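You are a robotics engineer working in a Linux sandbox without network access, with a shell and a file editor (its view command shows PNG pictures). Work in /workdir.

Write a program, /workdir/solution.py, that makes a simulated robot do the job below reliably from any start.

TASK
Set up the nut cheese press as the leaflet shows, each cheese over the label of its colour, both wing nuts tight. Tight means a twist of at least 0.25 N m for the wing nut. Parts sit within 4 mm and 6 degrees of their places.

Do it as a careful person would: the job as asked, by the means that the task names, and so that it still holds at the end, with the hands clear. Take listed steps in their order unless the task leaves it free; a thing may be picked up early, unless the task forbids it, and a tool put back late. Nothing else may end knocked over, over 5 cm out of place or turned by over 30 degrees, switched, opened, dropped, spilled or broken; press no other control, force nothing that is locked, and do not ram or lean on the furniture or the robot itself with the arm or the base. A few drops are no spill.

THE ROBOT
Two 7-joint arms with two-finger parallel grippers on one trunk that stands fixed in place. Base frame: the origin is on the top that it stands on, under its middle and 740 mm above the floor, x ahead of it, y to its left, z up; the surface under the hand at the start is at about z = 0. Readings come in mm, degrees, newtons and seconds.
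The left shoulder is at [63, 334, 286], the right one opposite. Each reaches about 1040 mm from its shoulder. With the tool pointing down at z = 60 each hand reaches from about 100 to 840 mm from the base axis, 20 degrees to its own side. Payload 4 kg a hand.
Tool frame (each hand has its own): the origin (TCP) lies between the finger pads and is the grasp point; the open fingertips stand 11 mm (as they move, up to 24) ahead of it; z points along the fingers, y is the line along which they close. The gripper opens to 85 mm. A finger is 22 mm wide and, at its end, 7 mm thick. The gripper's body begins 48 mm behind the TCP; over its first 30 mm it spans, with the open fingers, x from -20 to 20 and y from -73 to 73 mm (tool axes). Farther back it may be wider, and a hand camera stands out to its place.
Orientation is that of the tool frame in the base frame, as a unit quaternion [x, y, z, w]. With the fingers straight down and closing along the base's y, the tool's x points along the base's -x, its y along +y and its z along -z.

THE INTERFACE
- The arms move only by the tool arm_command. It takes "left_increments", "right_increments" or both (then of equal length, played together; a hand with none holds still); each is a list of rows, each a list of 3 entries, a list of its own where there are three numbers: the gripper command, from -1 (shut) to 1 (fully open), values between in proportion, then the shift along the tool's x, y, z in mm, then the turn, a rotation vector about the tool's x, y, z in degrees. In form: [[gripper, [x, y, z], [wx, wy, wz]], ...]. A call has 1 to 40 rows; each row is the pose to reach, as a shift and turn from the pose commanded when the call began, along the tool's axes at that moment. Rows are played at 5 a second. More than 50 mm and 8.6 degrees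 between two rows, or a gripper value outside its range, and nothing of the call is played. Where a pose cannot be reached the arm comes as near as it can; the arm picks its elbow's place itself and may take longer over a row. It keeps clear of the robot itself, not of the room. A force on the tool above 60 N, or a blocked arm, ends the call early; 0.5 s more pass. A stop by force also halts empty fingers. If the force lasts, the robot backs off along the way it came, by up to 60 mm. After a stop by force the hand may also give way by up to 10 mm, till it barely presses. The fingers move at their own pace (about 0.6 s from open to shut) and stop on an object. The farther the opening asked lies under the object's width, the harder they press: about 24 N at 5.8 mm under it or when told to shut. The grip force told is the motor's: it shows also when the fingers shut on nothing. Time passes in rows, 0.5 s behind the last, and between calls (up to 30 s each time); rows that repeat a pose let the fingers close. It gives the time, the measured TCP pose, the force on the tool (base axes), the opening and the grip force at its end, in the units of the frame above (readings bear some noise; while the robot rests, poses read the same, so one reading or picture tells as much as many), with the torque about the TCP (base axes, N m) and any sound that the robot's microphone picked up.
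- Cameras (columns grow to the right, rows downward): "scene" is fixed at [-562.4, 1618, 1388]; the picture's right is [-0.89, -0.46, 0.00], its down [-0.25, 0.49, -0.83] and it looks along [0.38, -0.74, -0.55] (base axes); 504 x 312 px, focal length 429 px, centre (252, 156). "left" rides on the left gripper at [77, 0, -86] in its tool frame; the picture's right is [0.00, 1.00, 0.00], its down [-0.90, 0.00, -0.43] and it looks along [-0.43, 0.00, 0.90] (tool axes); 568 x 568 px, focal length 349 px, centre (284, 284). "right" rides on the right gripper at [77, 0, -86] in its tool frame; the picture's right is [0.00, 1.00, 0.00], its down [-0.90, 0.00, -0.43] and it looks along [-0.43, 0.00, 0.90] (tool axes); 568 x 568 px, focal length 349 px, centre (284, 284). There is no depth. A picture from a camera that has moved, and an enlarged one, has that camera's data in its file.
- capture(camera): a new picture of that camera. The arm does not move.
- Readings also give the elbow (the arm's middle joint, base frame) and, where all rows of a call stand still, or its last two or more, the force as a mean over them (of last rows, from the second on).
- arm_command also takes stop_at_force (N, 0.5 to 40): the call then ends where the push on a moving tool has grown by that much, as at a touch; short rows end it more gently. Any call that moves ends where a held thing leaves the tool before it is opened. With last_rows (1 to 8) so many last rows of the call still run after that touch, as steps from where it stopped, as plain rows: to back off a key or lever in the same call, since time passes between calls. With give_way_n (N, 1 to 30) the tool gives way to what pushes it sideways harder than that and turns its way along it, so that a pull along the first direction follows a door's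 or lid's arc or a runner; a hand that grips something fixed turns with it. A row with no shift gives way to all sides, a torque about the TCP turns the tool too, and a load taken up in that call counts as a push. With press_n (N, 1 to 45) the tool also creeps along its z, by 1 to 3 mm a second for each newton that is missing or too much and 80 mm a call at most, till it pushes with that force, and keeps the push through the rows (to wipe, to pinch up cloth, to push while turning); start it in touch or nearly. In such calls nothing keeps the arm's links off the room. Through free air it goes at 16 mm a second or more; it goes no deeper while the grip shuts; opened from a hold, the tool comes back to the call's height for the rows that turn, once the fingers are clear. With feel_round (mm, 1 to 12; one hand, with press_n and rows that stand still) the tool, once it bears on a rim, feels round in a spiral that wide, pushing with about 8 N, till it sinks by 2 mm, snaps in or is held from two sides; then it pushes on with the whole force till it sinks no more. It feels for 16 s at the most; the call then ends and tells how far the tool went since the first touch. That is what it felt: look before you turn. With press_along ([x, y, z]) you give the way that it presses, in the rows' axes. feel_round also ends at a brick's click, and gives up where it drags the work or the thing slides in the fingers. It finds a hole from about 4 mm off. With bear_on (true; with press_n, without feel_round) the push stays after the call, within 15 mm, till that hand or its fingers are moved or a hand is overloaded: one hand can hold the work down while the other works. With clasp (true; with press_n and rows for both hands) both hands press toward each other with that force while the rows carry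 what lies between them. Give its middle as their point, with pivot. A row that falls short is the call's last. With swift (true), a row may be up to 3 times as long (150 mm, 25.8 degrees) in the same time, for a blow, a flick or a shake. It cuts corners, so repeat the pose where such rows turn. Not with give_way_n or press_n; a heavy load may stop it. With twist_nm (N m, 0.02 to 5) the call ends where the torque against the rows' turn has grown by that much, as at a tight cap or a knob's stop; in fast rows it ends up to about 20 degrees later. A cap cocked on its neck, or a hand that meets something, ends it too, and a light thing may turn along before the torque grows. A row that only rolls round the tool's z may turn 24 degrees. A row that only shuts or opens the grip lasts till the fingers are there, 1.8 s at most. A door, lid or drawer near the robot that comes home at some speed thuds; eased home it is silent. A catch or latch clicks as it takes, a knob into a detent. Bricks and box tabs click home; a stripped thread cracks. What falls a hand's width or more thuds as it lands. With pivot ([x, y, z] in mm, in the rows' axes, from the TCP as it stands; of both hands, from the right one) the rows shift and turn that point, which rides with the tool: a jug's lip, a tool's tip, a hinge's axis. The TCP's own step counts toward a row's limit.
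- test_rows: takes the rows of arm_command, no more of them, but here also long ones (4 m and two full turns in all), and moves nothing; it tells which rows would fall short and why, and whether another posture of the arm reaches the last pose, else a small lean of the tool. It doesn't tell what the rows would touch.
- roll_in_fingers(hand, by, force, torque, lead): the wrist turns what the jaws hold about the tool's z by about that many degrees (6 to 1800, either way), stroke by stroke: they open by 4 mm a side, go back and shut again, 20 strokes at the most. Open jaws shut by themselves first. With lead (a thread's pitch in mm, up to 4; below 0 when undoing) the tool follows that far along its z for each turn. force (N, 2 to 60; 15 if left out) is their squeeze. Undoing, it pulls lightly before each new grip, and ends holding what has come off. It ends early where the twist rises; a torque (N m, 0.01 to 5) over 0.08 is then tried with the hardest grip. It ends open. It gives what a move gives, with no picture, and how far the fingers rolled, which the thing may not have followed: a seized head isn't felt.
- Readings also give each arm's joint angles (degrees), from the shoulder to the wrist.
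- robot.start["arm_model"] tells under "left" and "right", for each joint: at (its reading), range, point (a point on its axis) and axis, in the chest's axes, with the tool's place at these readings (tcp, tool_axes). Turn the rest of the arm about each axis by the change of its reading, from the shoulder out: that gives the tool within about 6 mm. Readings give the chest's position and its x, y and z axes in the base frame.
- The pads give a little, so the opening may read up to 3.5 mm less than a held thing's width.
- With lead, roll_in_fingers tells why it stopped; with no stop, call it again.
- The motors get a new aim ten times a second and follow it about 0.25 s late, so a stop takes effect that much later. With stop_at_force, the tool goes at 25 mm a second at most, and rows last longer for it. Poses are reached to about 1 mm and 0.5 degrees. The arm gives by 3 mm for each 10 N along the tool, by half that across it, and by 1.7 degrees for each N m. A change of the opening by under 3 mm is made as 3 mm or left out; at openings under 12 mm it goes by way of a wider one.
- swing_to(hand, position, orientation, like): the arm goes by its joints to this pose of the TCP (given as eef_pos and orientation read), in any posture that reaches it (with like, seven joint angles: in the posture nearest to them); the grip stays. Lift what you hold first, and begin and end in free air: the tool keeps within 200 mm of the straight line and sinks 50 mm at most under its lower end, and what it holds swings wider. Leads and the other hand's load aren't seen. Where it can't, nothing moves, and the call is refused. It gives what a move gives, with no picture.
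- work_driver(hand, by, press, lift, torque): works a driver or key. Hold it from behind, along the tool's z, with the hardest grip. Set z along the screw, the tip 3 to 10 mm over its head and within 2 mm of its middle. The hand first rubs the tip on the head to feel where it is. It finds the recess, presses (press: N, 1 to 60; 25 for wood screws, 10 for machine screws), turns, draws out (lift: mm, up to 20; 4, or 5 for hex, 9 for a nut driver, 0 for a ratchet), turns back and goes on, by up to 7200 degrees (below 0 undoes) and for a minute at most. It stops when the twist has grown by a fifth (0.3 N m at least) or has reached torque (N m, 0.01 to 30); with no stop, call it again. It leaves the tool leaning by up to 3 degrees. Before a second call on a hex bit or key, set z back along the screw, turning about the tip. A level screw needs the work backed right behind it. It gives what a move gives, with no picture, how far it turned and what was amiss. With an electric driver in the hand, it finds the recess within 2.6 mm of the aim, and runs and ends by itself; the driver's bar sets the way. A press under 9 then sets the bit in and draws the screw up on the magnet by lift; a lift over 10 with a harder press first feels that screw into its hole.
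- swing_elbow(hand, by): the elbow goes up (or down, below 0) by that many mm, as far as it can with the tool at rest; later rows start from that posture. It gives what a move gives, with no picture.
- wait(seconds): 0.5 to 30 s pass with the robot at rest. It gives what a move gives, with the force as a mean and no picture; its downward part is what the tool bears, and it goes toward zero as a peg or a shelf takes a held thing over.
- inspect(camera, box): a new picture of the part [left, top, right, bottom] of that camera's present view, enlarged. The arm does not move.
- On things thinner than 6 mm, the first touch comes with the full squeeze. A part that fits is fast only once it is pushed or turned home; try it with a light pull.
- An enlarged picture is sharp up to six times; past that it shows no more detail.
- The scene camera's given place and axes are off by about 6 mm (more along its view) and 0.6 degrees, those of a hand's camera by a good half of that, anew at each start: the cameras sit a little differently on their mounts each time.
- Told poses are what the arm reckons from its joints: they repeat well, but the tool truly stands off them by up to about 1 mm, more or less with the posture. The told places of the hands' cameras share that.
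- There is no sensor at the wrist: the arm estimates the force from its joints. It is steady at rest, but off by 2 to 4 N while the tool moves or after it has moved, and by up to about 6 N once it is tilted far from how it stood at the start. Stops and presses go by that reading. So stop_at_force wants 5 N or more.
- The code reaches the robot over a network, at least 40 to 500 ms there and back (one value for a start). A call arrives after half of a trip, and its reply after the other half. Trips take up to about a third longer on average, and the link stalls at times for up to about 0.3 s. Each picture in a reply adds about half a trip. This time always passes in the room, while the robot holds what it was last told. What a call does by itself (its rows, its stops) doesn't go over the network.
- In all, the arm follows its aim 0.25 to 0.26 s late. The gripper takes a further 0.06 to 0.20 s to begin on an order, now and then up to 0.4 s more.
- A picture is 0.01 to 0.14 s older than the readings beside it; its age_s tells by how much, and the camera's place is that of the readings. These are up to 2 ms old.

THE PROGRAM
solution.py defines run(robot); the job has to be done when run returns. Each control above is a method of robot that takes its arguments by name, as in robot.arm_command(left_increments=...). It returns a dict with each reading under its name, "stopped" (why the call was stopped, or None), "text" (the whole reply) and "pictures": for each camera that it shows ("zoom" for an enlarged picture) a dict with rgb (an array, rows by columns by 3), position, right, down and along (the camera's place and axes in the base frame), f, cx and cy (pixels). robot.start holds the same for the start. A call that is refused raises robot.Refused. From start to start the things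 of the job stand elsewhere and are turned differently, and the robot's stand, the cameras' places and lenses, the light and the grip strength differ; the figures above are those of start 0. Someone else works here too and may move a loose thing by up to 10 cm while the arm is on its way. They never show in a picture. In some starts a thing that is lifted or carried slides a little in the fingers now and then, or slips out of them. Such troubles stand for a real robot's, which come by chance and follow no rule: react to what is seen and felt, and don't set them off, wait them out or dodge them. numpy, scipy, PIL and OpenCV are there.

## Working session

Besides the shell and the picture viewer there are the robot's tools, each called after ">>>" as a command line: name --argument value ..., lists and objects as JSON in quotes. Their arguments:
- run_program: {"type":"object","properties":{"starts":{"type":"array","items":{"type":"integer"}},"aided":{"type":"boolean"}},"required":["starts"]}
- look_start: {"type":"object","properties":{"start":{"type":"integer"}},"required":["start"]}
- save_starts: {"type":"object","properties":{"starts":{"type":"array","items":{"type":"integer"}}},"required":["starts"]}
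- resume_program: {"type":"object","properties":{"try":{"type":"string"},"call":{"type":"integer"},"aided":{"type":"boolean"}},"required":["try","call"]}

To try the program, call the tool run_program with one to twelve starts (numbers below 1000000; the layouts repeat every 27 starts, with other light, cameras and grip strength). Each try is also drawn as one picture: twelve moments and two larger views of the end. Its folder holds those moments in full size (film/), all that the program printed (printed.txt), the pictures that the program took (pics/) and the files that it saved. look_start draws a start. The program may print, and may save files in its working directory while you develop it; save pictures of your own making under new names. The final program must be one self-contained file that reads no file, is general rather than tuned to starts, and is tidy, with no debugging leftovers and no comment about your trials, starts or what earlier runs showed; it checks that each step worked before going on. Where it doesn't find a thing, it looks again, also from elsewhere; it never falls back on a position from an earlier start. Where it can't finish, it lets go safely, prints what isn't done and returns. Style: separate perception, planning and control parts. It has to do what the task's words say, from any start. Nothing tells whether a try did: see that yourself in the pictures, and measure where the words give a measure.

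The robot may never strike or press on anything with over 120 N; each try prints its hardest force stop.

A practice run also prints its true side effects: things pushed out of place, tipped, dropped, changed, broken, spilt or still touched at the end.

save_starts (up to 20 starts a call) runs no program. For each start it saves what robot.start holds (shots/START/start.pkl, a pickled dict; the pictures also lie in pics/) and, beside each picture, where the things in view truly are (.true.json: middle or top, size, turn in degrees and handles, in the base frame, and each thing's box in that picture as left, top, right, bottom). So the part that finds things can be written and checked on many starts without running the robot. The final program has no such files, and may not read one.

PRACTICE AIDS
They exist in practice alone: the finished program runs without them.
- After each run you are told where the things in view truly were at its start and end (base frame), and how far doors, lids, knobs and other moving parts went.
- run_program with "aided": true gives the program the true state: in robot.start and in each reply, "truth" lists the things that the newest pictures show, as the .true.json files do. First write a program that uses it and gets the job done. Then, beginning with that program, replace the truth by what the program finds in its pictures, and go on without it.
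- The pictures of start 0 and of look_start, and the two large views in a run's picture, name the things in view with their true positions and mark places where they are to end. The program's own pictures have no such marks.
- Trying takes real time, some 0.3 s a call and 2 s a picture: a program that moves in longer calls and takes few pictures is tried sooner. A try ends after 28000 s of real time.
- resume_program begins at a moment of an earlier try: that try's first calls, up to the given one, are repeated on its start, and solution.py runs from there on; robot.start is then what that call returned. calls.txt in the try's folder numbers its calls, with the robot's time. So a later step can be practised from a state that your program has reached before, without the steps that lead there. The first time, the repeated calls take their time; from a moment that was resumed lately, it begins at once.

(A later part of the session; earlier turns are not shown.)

View /tmp/a.png

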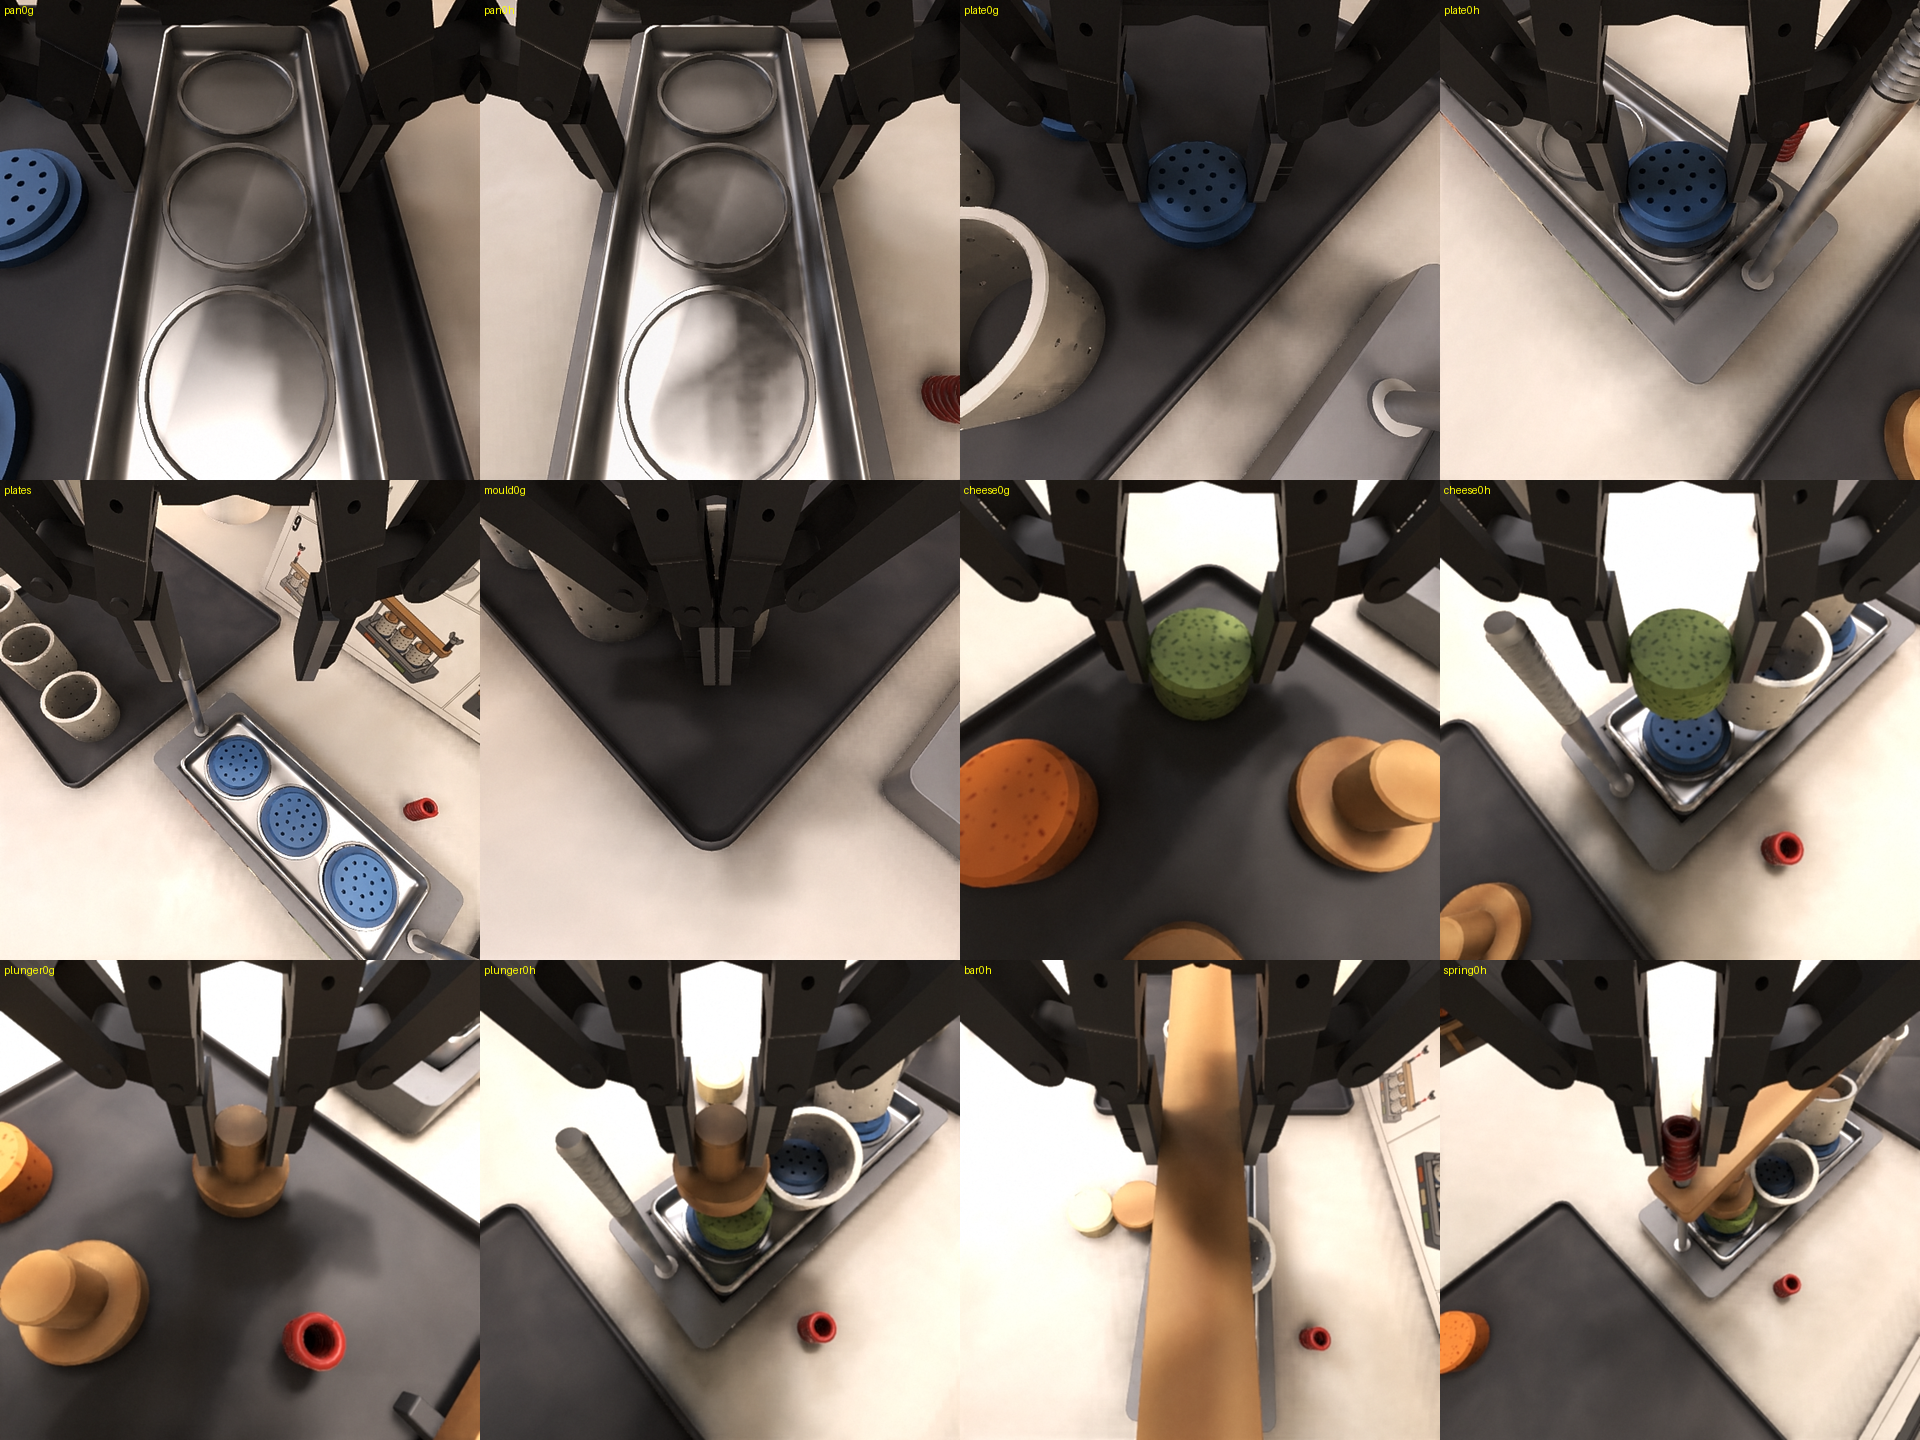

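```bash
cd /workdir && df -h . | tail -1; python3 -c "
import pickle,numpy as np
s=pickle.load(open('shots/15/start.pkl','rb'))
print(s.keys())
for k,v in s['arm_model'].items():
    print(k); 
    if isinstance(v,dict):
        for a,b in v.items(): print('  ',a,b)
for i in range(0,40,4):
    s=pickle.load(open(f'shots/{i}/start.pkl','rb')); print(s['left_eef_pos'],s['right_eef_pos'],s['left_orientation'],s['right_orientation'],s['chest position'],s['left_joint angles'][6],s['right_joint angles'][6])
"; cut -c1-230 runs/006_start15/printed.txt | awk 'NR%9==0' | head -40; cat runs/006_start15/pics/016_left.json
```

```text
/dev/vda        252G  1.7G   80G   3% /
dict_keys(['stopped', 'text', 'time_s', 'left_eef_pos', 'left_orientation', 'left_force', 'left_ft_torque', 'left_grip_width', 'left_gripper_force', 'left_joint angles', 'left_elbow', 'right_eef_pos', 'right_orientation', 'right_force', 'right_ft_torque', 'right_grip_width', 'right_gripper_force', 'right_joint angles', 'right_elbow', 'chest position', 'chest axes', 'pictures', 'arm_model'])
left
   at [36.69, 50.82, -15.98, 37.84, 12.33, 92.39, 133.54]
   range [[-175.0, 175.0], [-126.0, 126.0], [-175.0, 175.0], [2.0, 145.0], [-175.0, 175.0], [-117.0, 117.0], [-175.0, 175.0]]
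   point [[60.0, 330.0, -128.3], [63.2, 334.3, 0.0], [197.8, 242.0, 133.0], [324.0, 140.3, 267.2], [463.0, -14.8, 277.3], [535.8, -91.6, 281.7], [535.7, -91.8, 114.3]]
   axis [[0.0, 0.0, -1.0], [0.5975, 0.8018, 0.0], [0.6215, -0.4632, 0.6318], [0.7139, 0.6669, -0.2134], [0.6887, -0.7238, 0.0418], [0.7245, 0.6893, 0.0001], [0.0001, -0.0001, -1.0]]
   slides [False, False, False, False, False, False, False]
   tcp [535.7, -91.8, -27.8]
   tool_axes [[-1.0, -0.0006, -0.0001], [-0.0006, 1.0, -0.0001], [0.0001, -0.0001, -1.0]]
right
   at [-20.27, 24.79, 22.09, 80.46, -9.34, 76.55, -137.28]
   range [[-175.0, 175.0], [-126.0, 126.0], [-175.0, 175.0], [2.0, 145.0], [-175.0, 175.0], [-117.0, 117.0], [-175.0, 175.0]]
   point [[60.0, -330.0, -128.3], [58.1, -335.0, 0.0], [138.7, -371.6, 191.0], [225.5, -397.3, 381.0], [378.6, -530.0, 331.5], [454.4, -599.7, 306.9], [454.6, -599.6, 139.4]]
   axis [[0.0, 0.0, 1.0], [0.3464, 0.9381, 0.0], [-0.3933, 0.1452, -0.9079], [0.6413, 0.7509, -0.1577], [-0.7149, 0.6594, 0.2326], [0.678, 0.7351, 0.0002], [-0.0001, -0.0001, 1.0]]
   slides [False, False, False, False, False, False, False]
   tcp [454.6, -599.5, -2.6]
   tool_axes [[-1.0, -0.0006, -0.0001], [-0.0006, 1.0, 0.0001], [0.0001, 0.0001, -1.0]]
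[376.3, -13.4, 251.9] [478.1, -552.4, 264.9] [-0.001, 1.0, 0.001, 0.0] [0.0, 1.0, 0.0, 0.0] [0.1, 0.0, 285.9] 125.5 -137.6
[453.1, -81.6, 280.2] [436.1, -451.1, 259.6] [-0.001, 1.0, 0.0, 0.0] [0.0, 1.0, 0.001, 0.001] [-0.1, -0.2, 285.9] 137.3 -142.0
[543.3, -6.4, 316.5] [417.3, -433.9, 281.1] [-0.001, 1.0, 0.0, 0.0] [-0.001, 1.0, 0.0, 0.0] [0.0, -0.2, 285.9] 141.6 -132.6
[538.9, -69.4, 312.0] [443.7, -484.0, 268.7] [-0.001, 1.0, 0.0, 0.0] [-0.001, 1.0, 0.0, 0.0] [0.0, -0.1, 285.9] 136.1 -144.4
[376.3, -11.5, 264.5] [475.2, -572.4, 260.8] [-0.001, 1.0, 0.0, 0.0] [0.0, 1.0, 0.0, 0.0] [-0.0, -0.0, 285.8] 131.5 -138.1
[543.4, -5.7, 317.1] [443.4, -486.6, 286.7] [-0.001, 1.0, 0.0, 0.0] [-0.001, 1.0, 0.0, 0.0] [0.1, -0.0, 285.7] 141.7 -143.4
[371.9, -56.4, 348.4] [421.1, -463.7, 290.0] [0.0, 1.0, 0.0, 0.0] [-0.001, 1.0, 0.001, -0.001] [0.1, -0.1, 285.9] 129.1 -142.2
[541.4, -36.9, 313.2] [460.0, -543.2, 330.3] [0.0, 1.0, 0.0, -0.001] [0.0, 1.0, 0.001, -0.001] [0.0, -0.2, 285.8] 139.6 -137.5
[542.9, -22.8, 313.6] [423.0, -506.7, 316.8] [0.001, 1.0, 0.0, 0.0] [0.0, 1.0, 0.0, 0.0] [-0.1, 0.2, 285.9] 141.3 -141.9
[375.7, -14.8, 267.5] [380.2, -571.8, 323.9] [0.0, 1.0, 0.0, 0.0] [-0.001, 1.0, 0.001, 0.001] [0.1, 0.0, 285.9] 130.0 -138.1
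12.9 l go p=[454.  292.5  26.3] e=[ 0.3  0.  90. ] w=85.2 gf=0.2 F=[-0.5 -0.4 -0.7] T=[-0.05 -0.06  0.38] q=[8, 38, 4, 116, -5, 26, 89] 
28.6 l fix p=[344.6  -7.4  48.3] e=[-0.4 -0.1 90.1] w=76.0 gf=41.7 F=[-0.3 -0.7 -1.3] T=[0.04 0.02 0.08] q=[48, 38, -2, 107, 3, 35, 37] 
41.1 l fix p=[365.6 195.4  69.9] e=[ 0.1 -0.1 45. ] w=56.4 gf=0.0 F=[0.5 0.8 0.9] T=[-0.15  0.18  0.18] q=[8, 29, -21, 125, 22, 29, 89] 
56.2 l go p=[344.2 -85.9 200.1] e=[-0.2  0.2 44.6] w=44.9 gf=42.1 F=[-0.3  1.8 -1.2] T=[-0.3  -0.02  0.21] q=[38, 35, -30, 83, 18, 66, 65] 
== plate1
82.4 l fix p=[365.6 280.1  34.9] e=[-0.1 -0.3 45. ] w=56.0 gf=0.1 F=[-0.3  0.  -1.1] T=[-0.1  -0.12  0.13] q=[-2, 32, -14, 132, 26, 18, 100] 
     ["stopped in row 5 (left hand): the force on the tool changed by as much as was asked; the commanded pose now lies on the row's line, as far along as the tool got"]
111.4 l go p=[365.1 364.8  34.7] e=[ 0.   0.  44.9] w=56.0 gf=0.1 F=[ 1.5  0.9 -0.2] T=[-0.14  0.28  0.37] q=[-17, 32, -14, 132, 24, 18, 118] 
127.5 l seat 50.9 p=[345.1  45.7  54.4] e=[ 0.3 -0.1 45.4] w=44.9 gf=41.2 F=[ 0.3 -0.8 -0.3] T=[0.12 0.25 0.22] q=[26, 38, -27, 113, 29, 36, 62] stopped in row 6 (left hand): the force on the tool changed by as much as was asked; 
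139.1 l fix p=[277.4 195.7  85.7] e=[-0.3 -0.1 44.9] w=68.0 gf=0.0 F=[0.9 0.9 1.4] T=[-0.13 -0.02  0.19] q=[8, 21, -29, 138, 25, 25, 76] 
155.0 l fix p=[345.3 -85.4  86.3] e=[-0.2 -0.2 44.9] w=0.0 gf=33.7 F=[-1.5 -0.5  0.4] T=[-0.07 -0.1   0.26] q=[36, 45, -33, 92, 30, 52, 55] 
172.2 l go p=[277.9 279.3  50.9] e=[-0.3 -0.  45. ] w=80.3 gf=1.5 F=[0.5 0.9 0.6] T=[-0.45  0.01  0.23] q=[-26, 36, -54, 145, 70, 31, 46] 
186.6 l fix p=[345.1 -20.2  85.4] e=[ 0.1 -0.  45.3] w=4.8 gf=39.0 F=[0.2 0.9 0.1] T=[-0.01  0.18  0.27] q=[17, 50, -57, 102, 50, 58, 41] 
198.9 l go p=[276.9 365.   85.5] e=[ 0.3  0.1 45.2] w=68.4 gf=0.1 F=[ 0.9  0.  -0.7] T=[-0.01  0.2   0.37] q=[-62, 46, -83, 143, 64, 53, 66] 
212.6 l up p=[274.2 364.1 199.4] e=[-0.3 -0.  45.2] w=53.2 gf=41.9 F=[-0.7  0.   0.3] T=[0.03 0.01 0.03] q=[-75, 50, -115, 131, 45, 79, 73] 
226.0 l up p=[344.7  45.4 199.6] e=[-0.  -0.1 45. ] w=60.1 gf=0.0 F=[-1.2  0.6 -1.6] T=[ 0.   -0.21  0.14] q=[-1, 42, -76, 102, 43, 72, 48] 
243.4 r go p=[ 270.7 -234.4   37.4] e=[  0.3  -0.4 134.8] w=58.0 gf=0.1 F=[-0.4 -1.4  1.6] T=[ 0.43 -0.21  0.08] q=[10, 29, -18, 145, 48, 12, -119] 
258.2 r fix p=[344.6 -85.1 116. ] e=[-4.000e-01  1.000e-01  1.352e+02] w=43.6 gf=0.1 F=[ 0.2 -1.2 -0.8] T=[ 0.54 -0.14 -0.08] q=[1, 39, -59, 115, 44, 51, -129] 
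     ['hardest press of base, trunk or arm so far: 76 N', 'stops so far: 1']
277.8 r fix p=[ 271.1 -405.5   38.3] e=[  0.5  -0.4 135.1] w=58.4 gf=0.0 F=[-0.4  0.   1. ] T=[ 0.15 -0.18 -0.07] q=[-68, 68, -86, 145, 79, 70, -119] 
     ['the right forearm leant on something, up to 62 N', 'hardest press of base, trunk or arm so far: 76 N', 'stops so far: 2', 'stopped in row 7 (right hand): the arm was blocked (forearm on something outside); the commanded pos
294.0 r fix p=[344.5 -19.3 116.7] e=[  0.   0. 135.] w=43.2 gf=0.1 F=[ 0.5 -1.7  0.6] T=[ 0.46  0.   -0.03] q=[6, 51, -70, 106, 54, 65, -142] 
302.1 r go p=[ 270.3 -320.9  199.6] e=[  0.   0. 135.] w=58.0 gf=0.1 F=[-0.2  0.2 -0.2] T=[ 0.2  -0.16 -0.11] q=[-65, 48, -115, 132, 43, 78, -117] 
     ['hardest press of base, trunk or arm so far: 76 N', 'stops so far: 2']
313.4 r grip p=[ 274.8 -319.9   57.1] e=[  0.6  -0.5 135.2] w=42.8 gf=0.1 F=[-1.1 -0.6  0.8] T=[ 0.29 -0.14 -0.08] q=[-47, 60, -86, 145, 74, 64, -138] 
     ['hardest press of base, trunk or arm so far: 76 N', 'stops so far: 2']
329.6 r up p=[344.5  46.2 199.9] e=[ -0.4  -0.2 135.1] w=50.1 gf=0.1 F=[ 0.9 -0.7 -1.3] T=[ 0.39 -0.01 -0.25] q=[14, 48, -72, 90, 46, 77, -137] 
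337.3 r fix p=[ 348.2 -234.7   86.6] e=[1.000e-01 1.000e-01 1.351e+02] w=40.0 gf=0.1 F=[-0.8 -0.9  1. ] T=[ 0.52 -0.26 -0.1 ] q=[-31, 50, -77, 129, 63, 58, -130] 
     ['hardest press of base, trunk or arm so far: 76 N', 'stops so far: 2']
352.3 r go p=[345.  -85.9 128.1] e=[ -0.   -0.3 135.1] w=22.0 gf=42.0 F=[-0.4 -1.2 -0.3] T=[ 0.64 -0.13 -0.16] q=[-5, 46, -73, 114, 51, 62, -136] 
     ['hardest press of base, trunk or arm so far: 76 N', 'stops so far: 2', "stopped in row 7 (right hand): the force on the tool changed by as much as was asked; the commanded pose now lies on the row's line, as far along as the
     ['hardest press of base, trunk or arm so far: 76 N', 'stops so far: 2']
373.6 r fix p=[ 348.3 -320.2   51.6] e=[1.000e-01 0.000e+00 1.351e+02] w=40.4 gf=0.1 F=[-1.5 -0.2  1.4] T=[ 0.35 -0.35  0.03] q=[-46, 57, -76, 133, 72, 58, -123] 
     ['hardest press of base, trunk or arm so far: 76 N', 'stops so far: 2']
388.6 r fix p=[344.3 -18.8 128.9] e=[-1.000e-01 -1.000e-01  1.352e+02] w=22.0 gf=41.6 F=[-8.   7.  23.4] T=[ 0.79 -0.09  0.1 ] q=[7, 48, -68, 105, 50, 63, -138] 
396.4 r go p=[ 347.9 -405.   229.2] e=[ -0.4  -0.2 135.2] w=40.4 gf=0.0 F=[-1.3 -0.2 -0.1] T=[ 0.33 -0.23 -0.09] q=[-74, 50, -107, 116, 47, 84, -92] 
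     ['hardest press of base, trunk or arm so far: 76 N', 'stops so far: 2']
409.1 r grip p=[ 348.  -404.7   51.5] e=[ -0.   -0.3 135.1] w=22.0 gf=41.9 F=[-1.8 -0.2  1.3] T=[ 0.26 -0.42 -0.18] q=[-63, 63, -81, 132, 74, 66, -108] 
     ['hardest press of base, trunk or arm so far: 76 N', 'stops so far: 2']
425.4 r up p=[343.2  45.7 230.4] e=[  0.3  -0.4 135. ] w=30.4 gf=0.1 F=[-0.9 -0.6 -0.9] T=[ 0.48 -0.31 -0.3 ] q=[15, 44, -70, 86, 41, 79, -133] 
{"position": [455.5, 214.7, 112.7], "right": [-1.0, 0.0, 0.0023], "down": [0.001, 0.9021, 0.4316], "along": [-0.0021, 0.4316, -0.9021], "f": 349.3, "cx": 284.0, "cy": 284.0, "age_s": 0.035}
```

```bash
cd /workdir && cut -c1-260 runs/007_start15/printed.txt | tail -42
```

```text
13.6 r grip p=[ 348.1 -319.9   52.1] e=[ 0.1  0.1 89.9] w=29.6 gf=0.0 F=[ 0.  -1.1  0.3] T=[ 0.23 -0.1  -0.13] q=[1, 27, 0, 135, 1, 18, -93] 
15.1 r grip p=[ 348.1 -319.9   52.1] e=[ 0.1  0.1 89.9] w=22.0 gf=2.8 F=[ 0.  -1.1  0.4] T=[ 0.24 -0.1  -0.13] q=[1, 27, 0, 135, 1, 18, -93] 
16.5 r grip p=[ 348.1 -319.9   52. ] e=[ 0.1  0.1 89.9] w=29.6 gf=0.2 F=[ 0.1 -1.1  0.4] T=[ 0.23 -0.08 -0.13] q=[1, 27, 0, 135, 1, 18, -93] 
18.2 r grip p=[ 348.1 -319.9   52. ] e=[ 0.1  0.1 89.9] w=22.0 gf=6.7 F=[ 0.1 -1.   0.5] T=[ 0.23 -0.08 -0.13] q=[1, 27, 0, 135, 1, 18, -93] 
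19.7 r grip p=[ 348.1 -319.9   52. ] e=[ 0.1  0.1 89.9] w=30.4 gf=0.0 F=[ 0.1 -1.2  0.2] T=[ 0.25 -0.08 -0.13] q=[1, 27, 0, 135, 1, 18, -93] 
21.3 r grip p=[ 348.1 -319.9   52. ] e=[ 0.1  0.1 89.9] w=22.0 gf=15.1 F=[ 0.1 -1.1  0.5] T=[ 0.24 -0.07 -0.13] q=[1, 27, 0, 135, 1, 18, -93] 
22.9 r grip p=[ 348.1 -319.9   51.9] e=[ 0.1  0.1 89.9] w=30.0 gf=0.0 F=[ 0.2 -1.1  0.5] T=[ 0.24 -0.06 -0.12] q=[1, 27, 0, 135, 1, 18, -93] 
24.6 r grip p=[ 348.1 -319.9   52. ] e=[ 0.1  0.1 89.9] w=22.0 gf=27.4 F=[ 0.1 -1.1  0.7] T=[ 0.24 -0.07 -0.12] q=[1, 27, 0, 135, 1, 18, -93] 
25.8 r grip p=[ 348.1 -319.9   52. ] e=[ 0.1  0.1 89.9] w=22.0 gf=41.3 F=[ 0.2 -1.1  0.5] T=[ 0.25 -0.07 -0.12] q=[1, 27, 0, 135, 1, 18, -93] 
27.4 r grip p=[ 348.1 -320.    51.9] e=[ 0.1  0.1 89.9] w=40.4 gf=0.1 F=[ 0.2 -1.1  0.5] T=[ 0.23 -0.06 -0.13] q=[1, 27, 0, 135, 1, 18, -93] 
28.9 r up p=[ 348.4 -320.   110.3] e=[ 0.1  0.1 89.9] w=40.4 gf=0.0 F=[-1.6 -1.5 -0.6] T=[ 0.64 -0.32 -0.11] q=[0, 17, -3, 131, 2, 32, -94] 
30.5 r go p=[ 417.5 -413.2  109.6] e=[ 0.2  0.  89.9] w=34.5 gf=0.1 F=[-1.3  0.   1.3] T=[ 0.36 -0.15 -0.06] q=[-14, 25, -1, 118, 1, 38, -78] 
   truth []
32.9 r go p=[ 418.8 -410.8   31.7] e=[ 0.1  0.1 89.9] w=34.5 gf=0.1 F=[-0.8 -1.   1.3] T=[ 0.44 -0.18  0.08] q=[-13, 35, 0, 121, 0, 24, -78] 
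34.5 r grip p=[ 418.6 -410.8   31.4] e=[ 0.1  0.1 89.9] w=17.2 gf=42.1 F=[-0.6 -0.5  1. ] T=[ 0.44 -0.07  0.04] q=[-13, 35, 0, 121, 0, 23, -78] 
   truth []
37.3 r up p=[ 417.8 -411.   201. ] e=[ 0.1  0.1 89.9] w=17.2 gf=42.2 F=[-0.3  0.3 -0.4] T=[ 0.31 -0.28 -0.12] q=[-14, 15, -1, 110, 0, 55, -78] 
39.9 r go p=[ 344.9 -135.9  199.8] e=[ 0.  -0.2 89.9] w=17.2 gf=41.6 F=[ 0.1 -1.   0.5] T=[ 0.42 -0.38 -0.07] q=[23, 13, -13, 114, 4, 53, -128] 
41.1 r go p=[ 345.  -136.6  188. ] e=[ 0.  -0.2 89.9] w=17.2 gf=42.0 F=[-2.1 -0.3  0.5] T=[ 0.36 -0.33  0.14] q=[21, 15, -16, 115, 5, 51, -129] 
42.4 r fix p=[ 345.4 -136.1  187.7] e=[ 0.  -0.2 89.9] w=17.2 gf=41.5 F=[-1.1 -1.1  0.2] T=[ 0.42 -0.3   0.05] q=[21, 15, -16, 115, 5, 51, -129] 
43.6 r fix p=[ 345.4 -135.9  187.9] e=[ 0.  -0.2 89.9] w=17.2 gf=42.0 F=[-1.2 -0.9  0.2] T=[ 0.39 -0.31  0.05] q=[21, 15, -16, 115, 5, 51, -129] 
44.9 r fix p=[ 344.5 -136.2  187.4] e=[ 0.  -0.2 89.9] w=17.2 gf=41.5 F=[-0.8 -1.1  0.8] T=[ 0.47 -0.23  0.03] q=[21, 14, -16, 115, 5, 51, -130] 
48.1 r touch p=[ 344.9 -135.2  180.9] e=[ 0.  -0.2 89.9] w=17.2 gf=41.9 F=[-0.2 -0.9  2.1] T=[ 0.47 -0.15  0.13] q=[21, 15, -16, 115, 5, 50, -130] stopped in row 6 (right hand): the force on the tool changed by as much as was asked; the commanded pose now lies
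     ["stopped in row 6 (right hand): the force on the tool changed by as much as was asked; the commanded pose now lies on the row's line, as far along as the tool got"]
49.5 r press p=[ 344.9 -135.2  180.9] e=[ 0.  -0.2 89.9] w=17.2 gf=41.6 F=[-0.5 -1.5  4.5] T=[ 0.45 -0.13  0.13] q=[21, 15, -16, 115, 5, 50, -130] 
51.0 r back p=[ 344.5 -135.2  180.5] e=[ 1.000e-01 -4.000e-01  1.135e+02] w=17.9 gf=42.0 F=[-1.9  0.3  4.5] T=[ 0.31 -0.03 -0.16] q=[18, 16, -20, 115, 7, 50, -108] 
52.1 r fwd p=[ 344.9 -135.1  180.4] e=[ 0.  -0.3 89.9] w=17.9 gf=41.3 F=[-0.9 -1.   4.8] T=[ 0.48 -0.16 -0.04] q=[31, 14, -3, 116, 1, 50, -125] 
57.7 r rev p=[ 344.9 -136.4  180.2] e=[  0.   -0.2 -90.2] w=17.9 gf=42.0 F=[-0.1 -2.   3.8] T=[ 0.16  0.   -0.09] q=[3, 19, -40, 115, 16, 51, 39] 
63.2 r fwd p=[ 344.9 -135.2  179.6] e=[-0.1 -0.1 89.9] w=17.9 gf=41.9 F=[-1.2 -0.8  3.1] T=[ 0.31 -0.4  -0.02] q=[34, 14, 0, 116, 0, 49, -124] 
   truth []
68.8 r regrip p=[ 345.  -135.1  177.4] e=[  0.    0.2 -89.8] w=17.9 gf=41.6 F=[-0.7 -0.9  1.2] T=[ 0.34 -0.26 -0.12] q=[-18, 53, -94, 114, 54, 78, -4] 
72.4 r fwd p=[ 344.8 -137.   176.7] e=[-0.2 -0.2 89.2] w=17.9 gf=42.3 F=[ 0.1 -6.2  0.8] T=[ 0.53  0.09 -0.04] q=[64, 16, 37, 118, -13, 50, -110] 
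77.9 r regrip p=[ 344.8 -135.7  177.4] e=[  0.1   0.2 -89.8] w=17.6 gf=41.5 F=[-0.9 -1.2  0.8] T=[ 0.35 -0.12  0.01] q=[-18, 51, -92, 115, 53, 76, -3] 
80.9 r fwd p=[ 344.9 -136.6  176.5] e=[-0.2 -0.3 89.2] w=17.6 gf=42.0 F=[-1.  -2.8  0.7] T=[ 0.09 -0.14 -0.1 ] q=[65, 16, 39, 118, -14, 50, -109] 
   truth []
86.4 r regrip p=[ 345.1 -135.3  177.1] e=[ -0.1   0.4 -90.2] w=17.6 gf=42.2 F=[-1.4 -1.5  3.7] T=[ 0.45 -0.08 -0.16] q=[-19, 50, -91, 115, 52, 75, -2] 
90.5 r fwd p=[ 344.9 -137.   176.1] e=[-0.2 -0.2 89.6] w=17.6 gf=41.9 F=[ 0.2 -5.3  2. ] T=[ 0.13 -0.05 -0.08] q=[66, 17, 40, 118, -14, 50, -108] 
96.0 r regrip p=[ 345.  -135.6  176. ] e=[  0.    0.3 -89.9] w=17.6 gf=41.4 F=[-0.8 -1.8  1.5] T=[ 0.37 -0.08 -0.22] q=[-19, 49, -90, 115, 52, 73, 0] 
100.7 r fwd p=[ 344.8 -136.6  175.3] e=[-0.1 -0.4 89.5] w=17.6 gf=41.6 F=[-2.4 -3.7  0.9] T=[ 0.27 -0.22  0.03] q=[68, 17, 43, 118, -16, 50, -107] 
   truth []
102.6 r grip p=[ 345.2 -135.2  176.1] e=[-0.1 -0.4 89.9] w=52.4 gf=0.0 F=[-0.9 -1.4  0.1] T=[ 0.46 -0.29  0.03] q=[68, 17, 42, 118, -15, 50, -107] 
104.0 r up p=[ 344.9 -135.3  219.9] e=[-0.1 -0.4 89.9] w=52.4 gf=0.1 F=[-1.6  0.2 -0.4] T=[ 0.23 -0.26 -0.24] q=[70, 12, 44, 113, -11, 58, -112] 
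```

```bash
cd /workdir && cat > solution.py <<'EOF'
import numpy as np, pickle, time
from scipy.spatial.transform import Rotation as Rot
DOWN = Rot.from_quat([0,1,0,0])
def down(yaw=0, pitch=0): return Rot.from_euler('z',yaw,degrees=True)*Rot.from_euler('y',pitch,degrees=True)*DOWN
LOG=[]; TR=[]
class Arm:
    def __init__(s, robot, side):
        s.r=robot; s.side=side; s.sync(robot.start); s.w=85; s.cp=s.p.copy(); s.cR=down(0); s.yaw=0; s.pitch=0
    def sync(s, rep):
        s.p=np.array(rep[s.side+'_eef_pos'],float); s.R=Rot.from_quat(rep[s.side+'_orientation']); s.last=rep
    def note(s,tag,rep):
        s.sync(rep)
        TR.append(dict(tag=tag,side=s.side,t=rep['time_s'],c=s.cp.copy(),e=s.p-s.cp,r=(s.R*s.cR.inv()).as_rotvec(degrees=True),q=rep[s.side+'_joint angles'],elbow=rep[s.side+'_elbow'],stop=rep['stopped'],yaw=s.yaw,pitch=s.pitch,w=rep[s.side+'_grip_width'],gf=rep[s.side+'_gripper_force'],F=rep[s.side+'_force'],text=rep['text']))
    def go(s,p,yaw=None,pitch=None,w=None,step=45,tag='go',turn=8.3,**kw):
        yaw=s.yaw if yaw is None else yaw; pitch=s.pitch if pitch is None else pitch; p=np.array(p,float)
        if w is not None: s.w=w
        n=int(max(1,np.ceil(np.linalg.norm(p-s.cp)/step),np.ceil(np.hypot(yaw-s.yaw,pitch-s.pitch)/turn)))
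        rows=[]
        for k in range(1,n+1):
            f=k/n; R=down(s.yaw+f*(yaw-s.yaw),s.pitch+f*(pitch-s.pitch))
            rows.append([s.w/42.5-1,s.cR.inv().apply((p-s.cp)*f).tolist(),(s.cR.inv()*R).as_rotvec(degrees=True).tolist()])
        rep=s.r.arm_command(**{s.side+'_increments':rows},**kw)
        s.cp=p; s.cR=down(yaw,pitch); s.yaw=yaw; s.pitch=pitch; s.note(tag,rep)
    def elbow(s): s.note('elbow',s.r.swing_elbow(hand=s.side,by=200))
    def snap(s,name):
        r=s.r.capture(camera=s.side); LOG.append((name,r['pictures'][s.side],{k:v for k,v in r.items() if k!='pictures'}))
    def view(s,name,at,z,yaw,pitch=10):
        R=down(yaw,pitch); d=R.apply([-np.sin(.19),0,np.cos(.19)]); c=R.apply([77,0,-86])
        cam=np.array([at[0],at[1],20])-d*((z+c[2]-20)/-d[2])
        s.go(cam-c,yaw,pitch,tag=name); s.snap(name)
def run(robot):
    L=Arm(robot,'left'); R=Arm(robot,'right')
    tr=robot.start['truth']
    def at(n,k=0): return np.array([t for t in tr if n in t['name']][k]['centre'])
    L.view('mid',(400,-10),280,0); L.go([270,-20,200],0,-10); L.snap('label')
    L.view('l0',(360,280),280,90); L.view('l1',(340,300),200,180); L.view('l2',(370,260),190,260); L.elbow()
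    pan=at('pan'); L.go([pan[0],pan[1],100],270,0); L.snap('pan')
    p=at('plate',1); L.go([p[0],p[1],95],225,0,w=58); L.elbow(); L.snap('plate')
    p=at('mould',1); L.go([p[0],p[1],120],180,-12,w=66); L.snap('mould')
    L.go([360,300,200],180,0)
    s=at('slab'); 
    L.go([s[0],s[1],200],135,0,w=45); L.elbow(); L.snap('slabL')
    for z in (110,80,72,66,60,54): L.go([s[0],s[1],z],tag='desc')
    for d in ((.6,0),(0,.6),(-.6,0)):
        L.go([s[0],s[1],80],tag='up'); L.go([s[0]+d[0],s[1]+d[1],66],tag='desc'); L.go([s[0]+d[0],s[1]+d[1],54],tag='slow',step=4,stop_at_force=6)
    for k in range(1,5): L.go([s[0]+.3*k,s[1],54],tag='tiny')
    L.go([s[0],s[1],260]); L.go([360,330,280],135,0)
    R.view('r0',(390,-340),280,90); R.view('r1',(400,-350),280,180); R.view('r2',(340,-320),190,260); R.elbow(); R.view('r3',(360,-300),190,140)
    p=at('paprika'); R.go([p[0],p[1],100],180,-12,w=58); R.snap('cheese')
    R.go([p[0],p[1],40],step=5,stop_at_force=6,tag='slow')
    for w in (42.4,50,42,50,41.5,50,0,58): R.go(R.cp,w=w,tag='grip')
    R.go([p[0],p[1],120])
    p=at('plunger',1); R.go([p[0],p[1],115],135,0,w=40); R.snap('plunger')
    R.go([p[0]+70,p[1]+50,105],135,0,w=34); R.snap('spring')
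    R.go([p[0]+70,p[1]-17,100],90,0); R.snap('nut')
    p=at('bar'); R.go([p[0],p[1],170],90,0,w=60); R.snap('bar0'); R.view('bar1',p,190,180)
    R.go([400,-250,260],135,0); R.go([s[0],s[1]-100,240]); R.snap('rod')
    rep=robot.swing_to(hand='right',position=[400,-350,280],orientation=down(270).as_quat().tolist(),like=[0,20,0,100,0,60,90]); R.cp=np.array([400.,-350,280]); R.cR=down(270); R.yaw=270; R.note('swing',rep)
    R.go([400,-350,280],70,0,tag='fastroll',turn=14)
    pickle.dump(LOG,open('log.pkl','wb')); pickle.dump(TR,open('tr.pkl','wb'))
EOF
```

```text
(no output)
```

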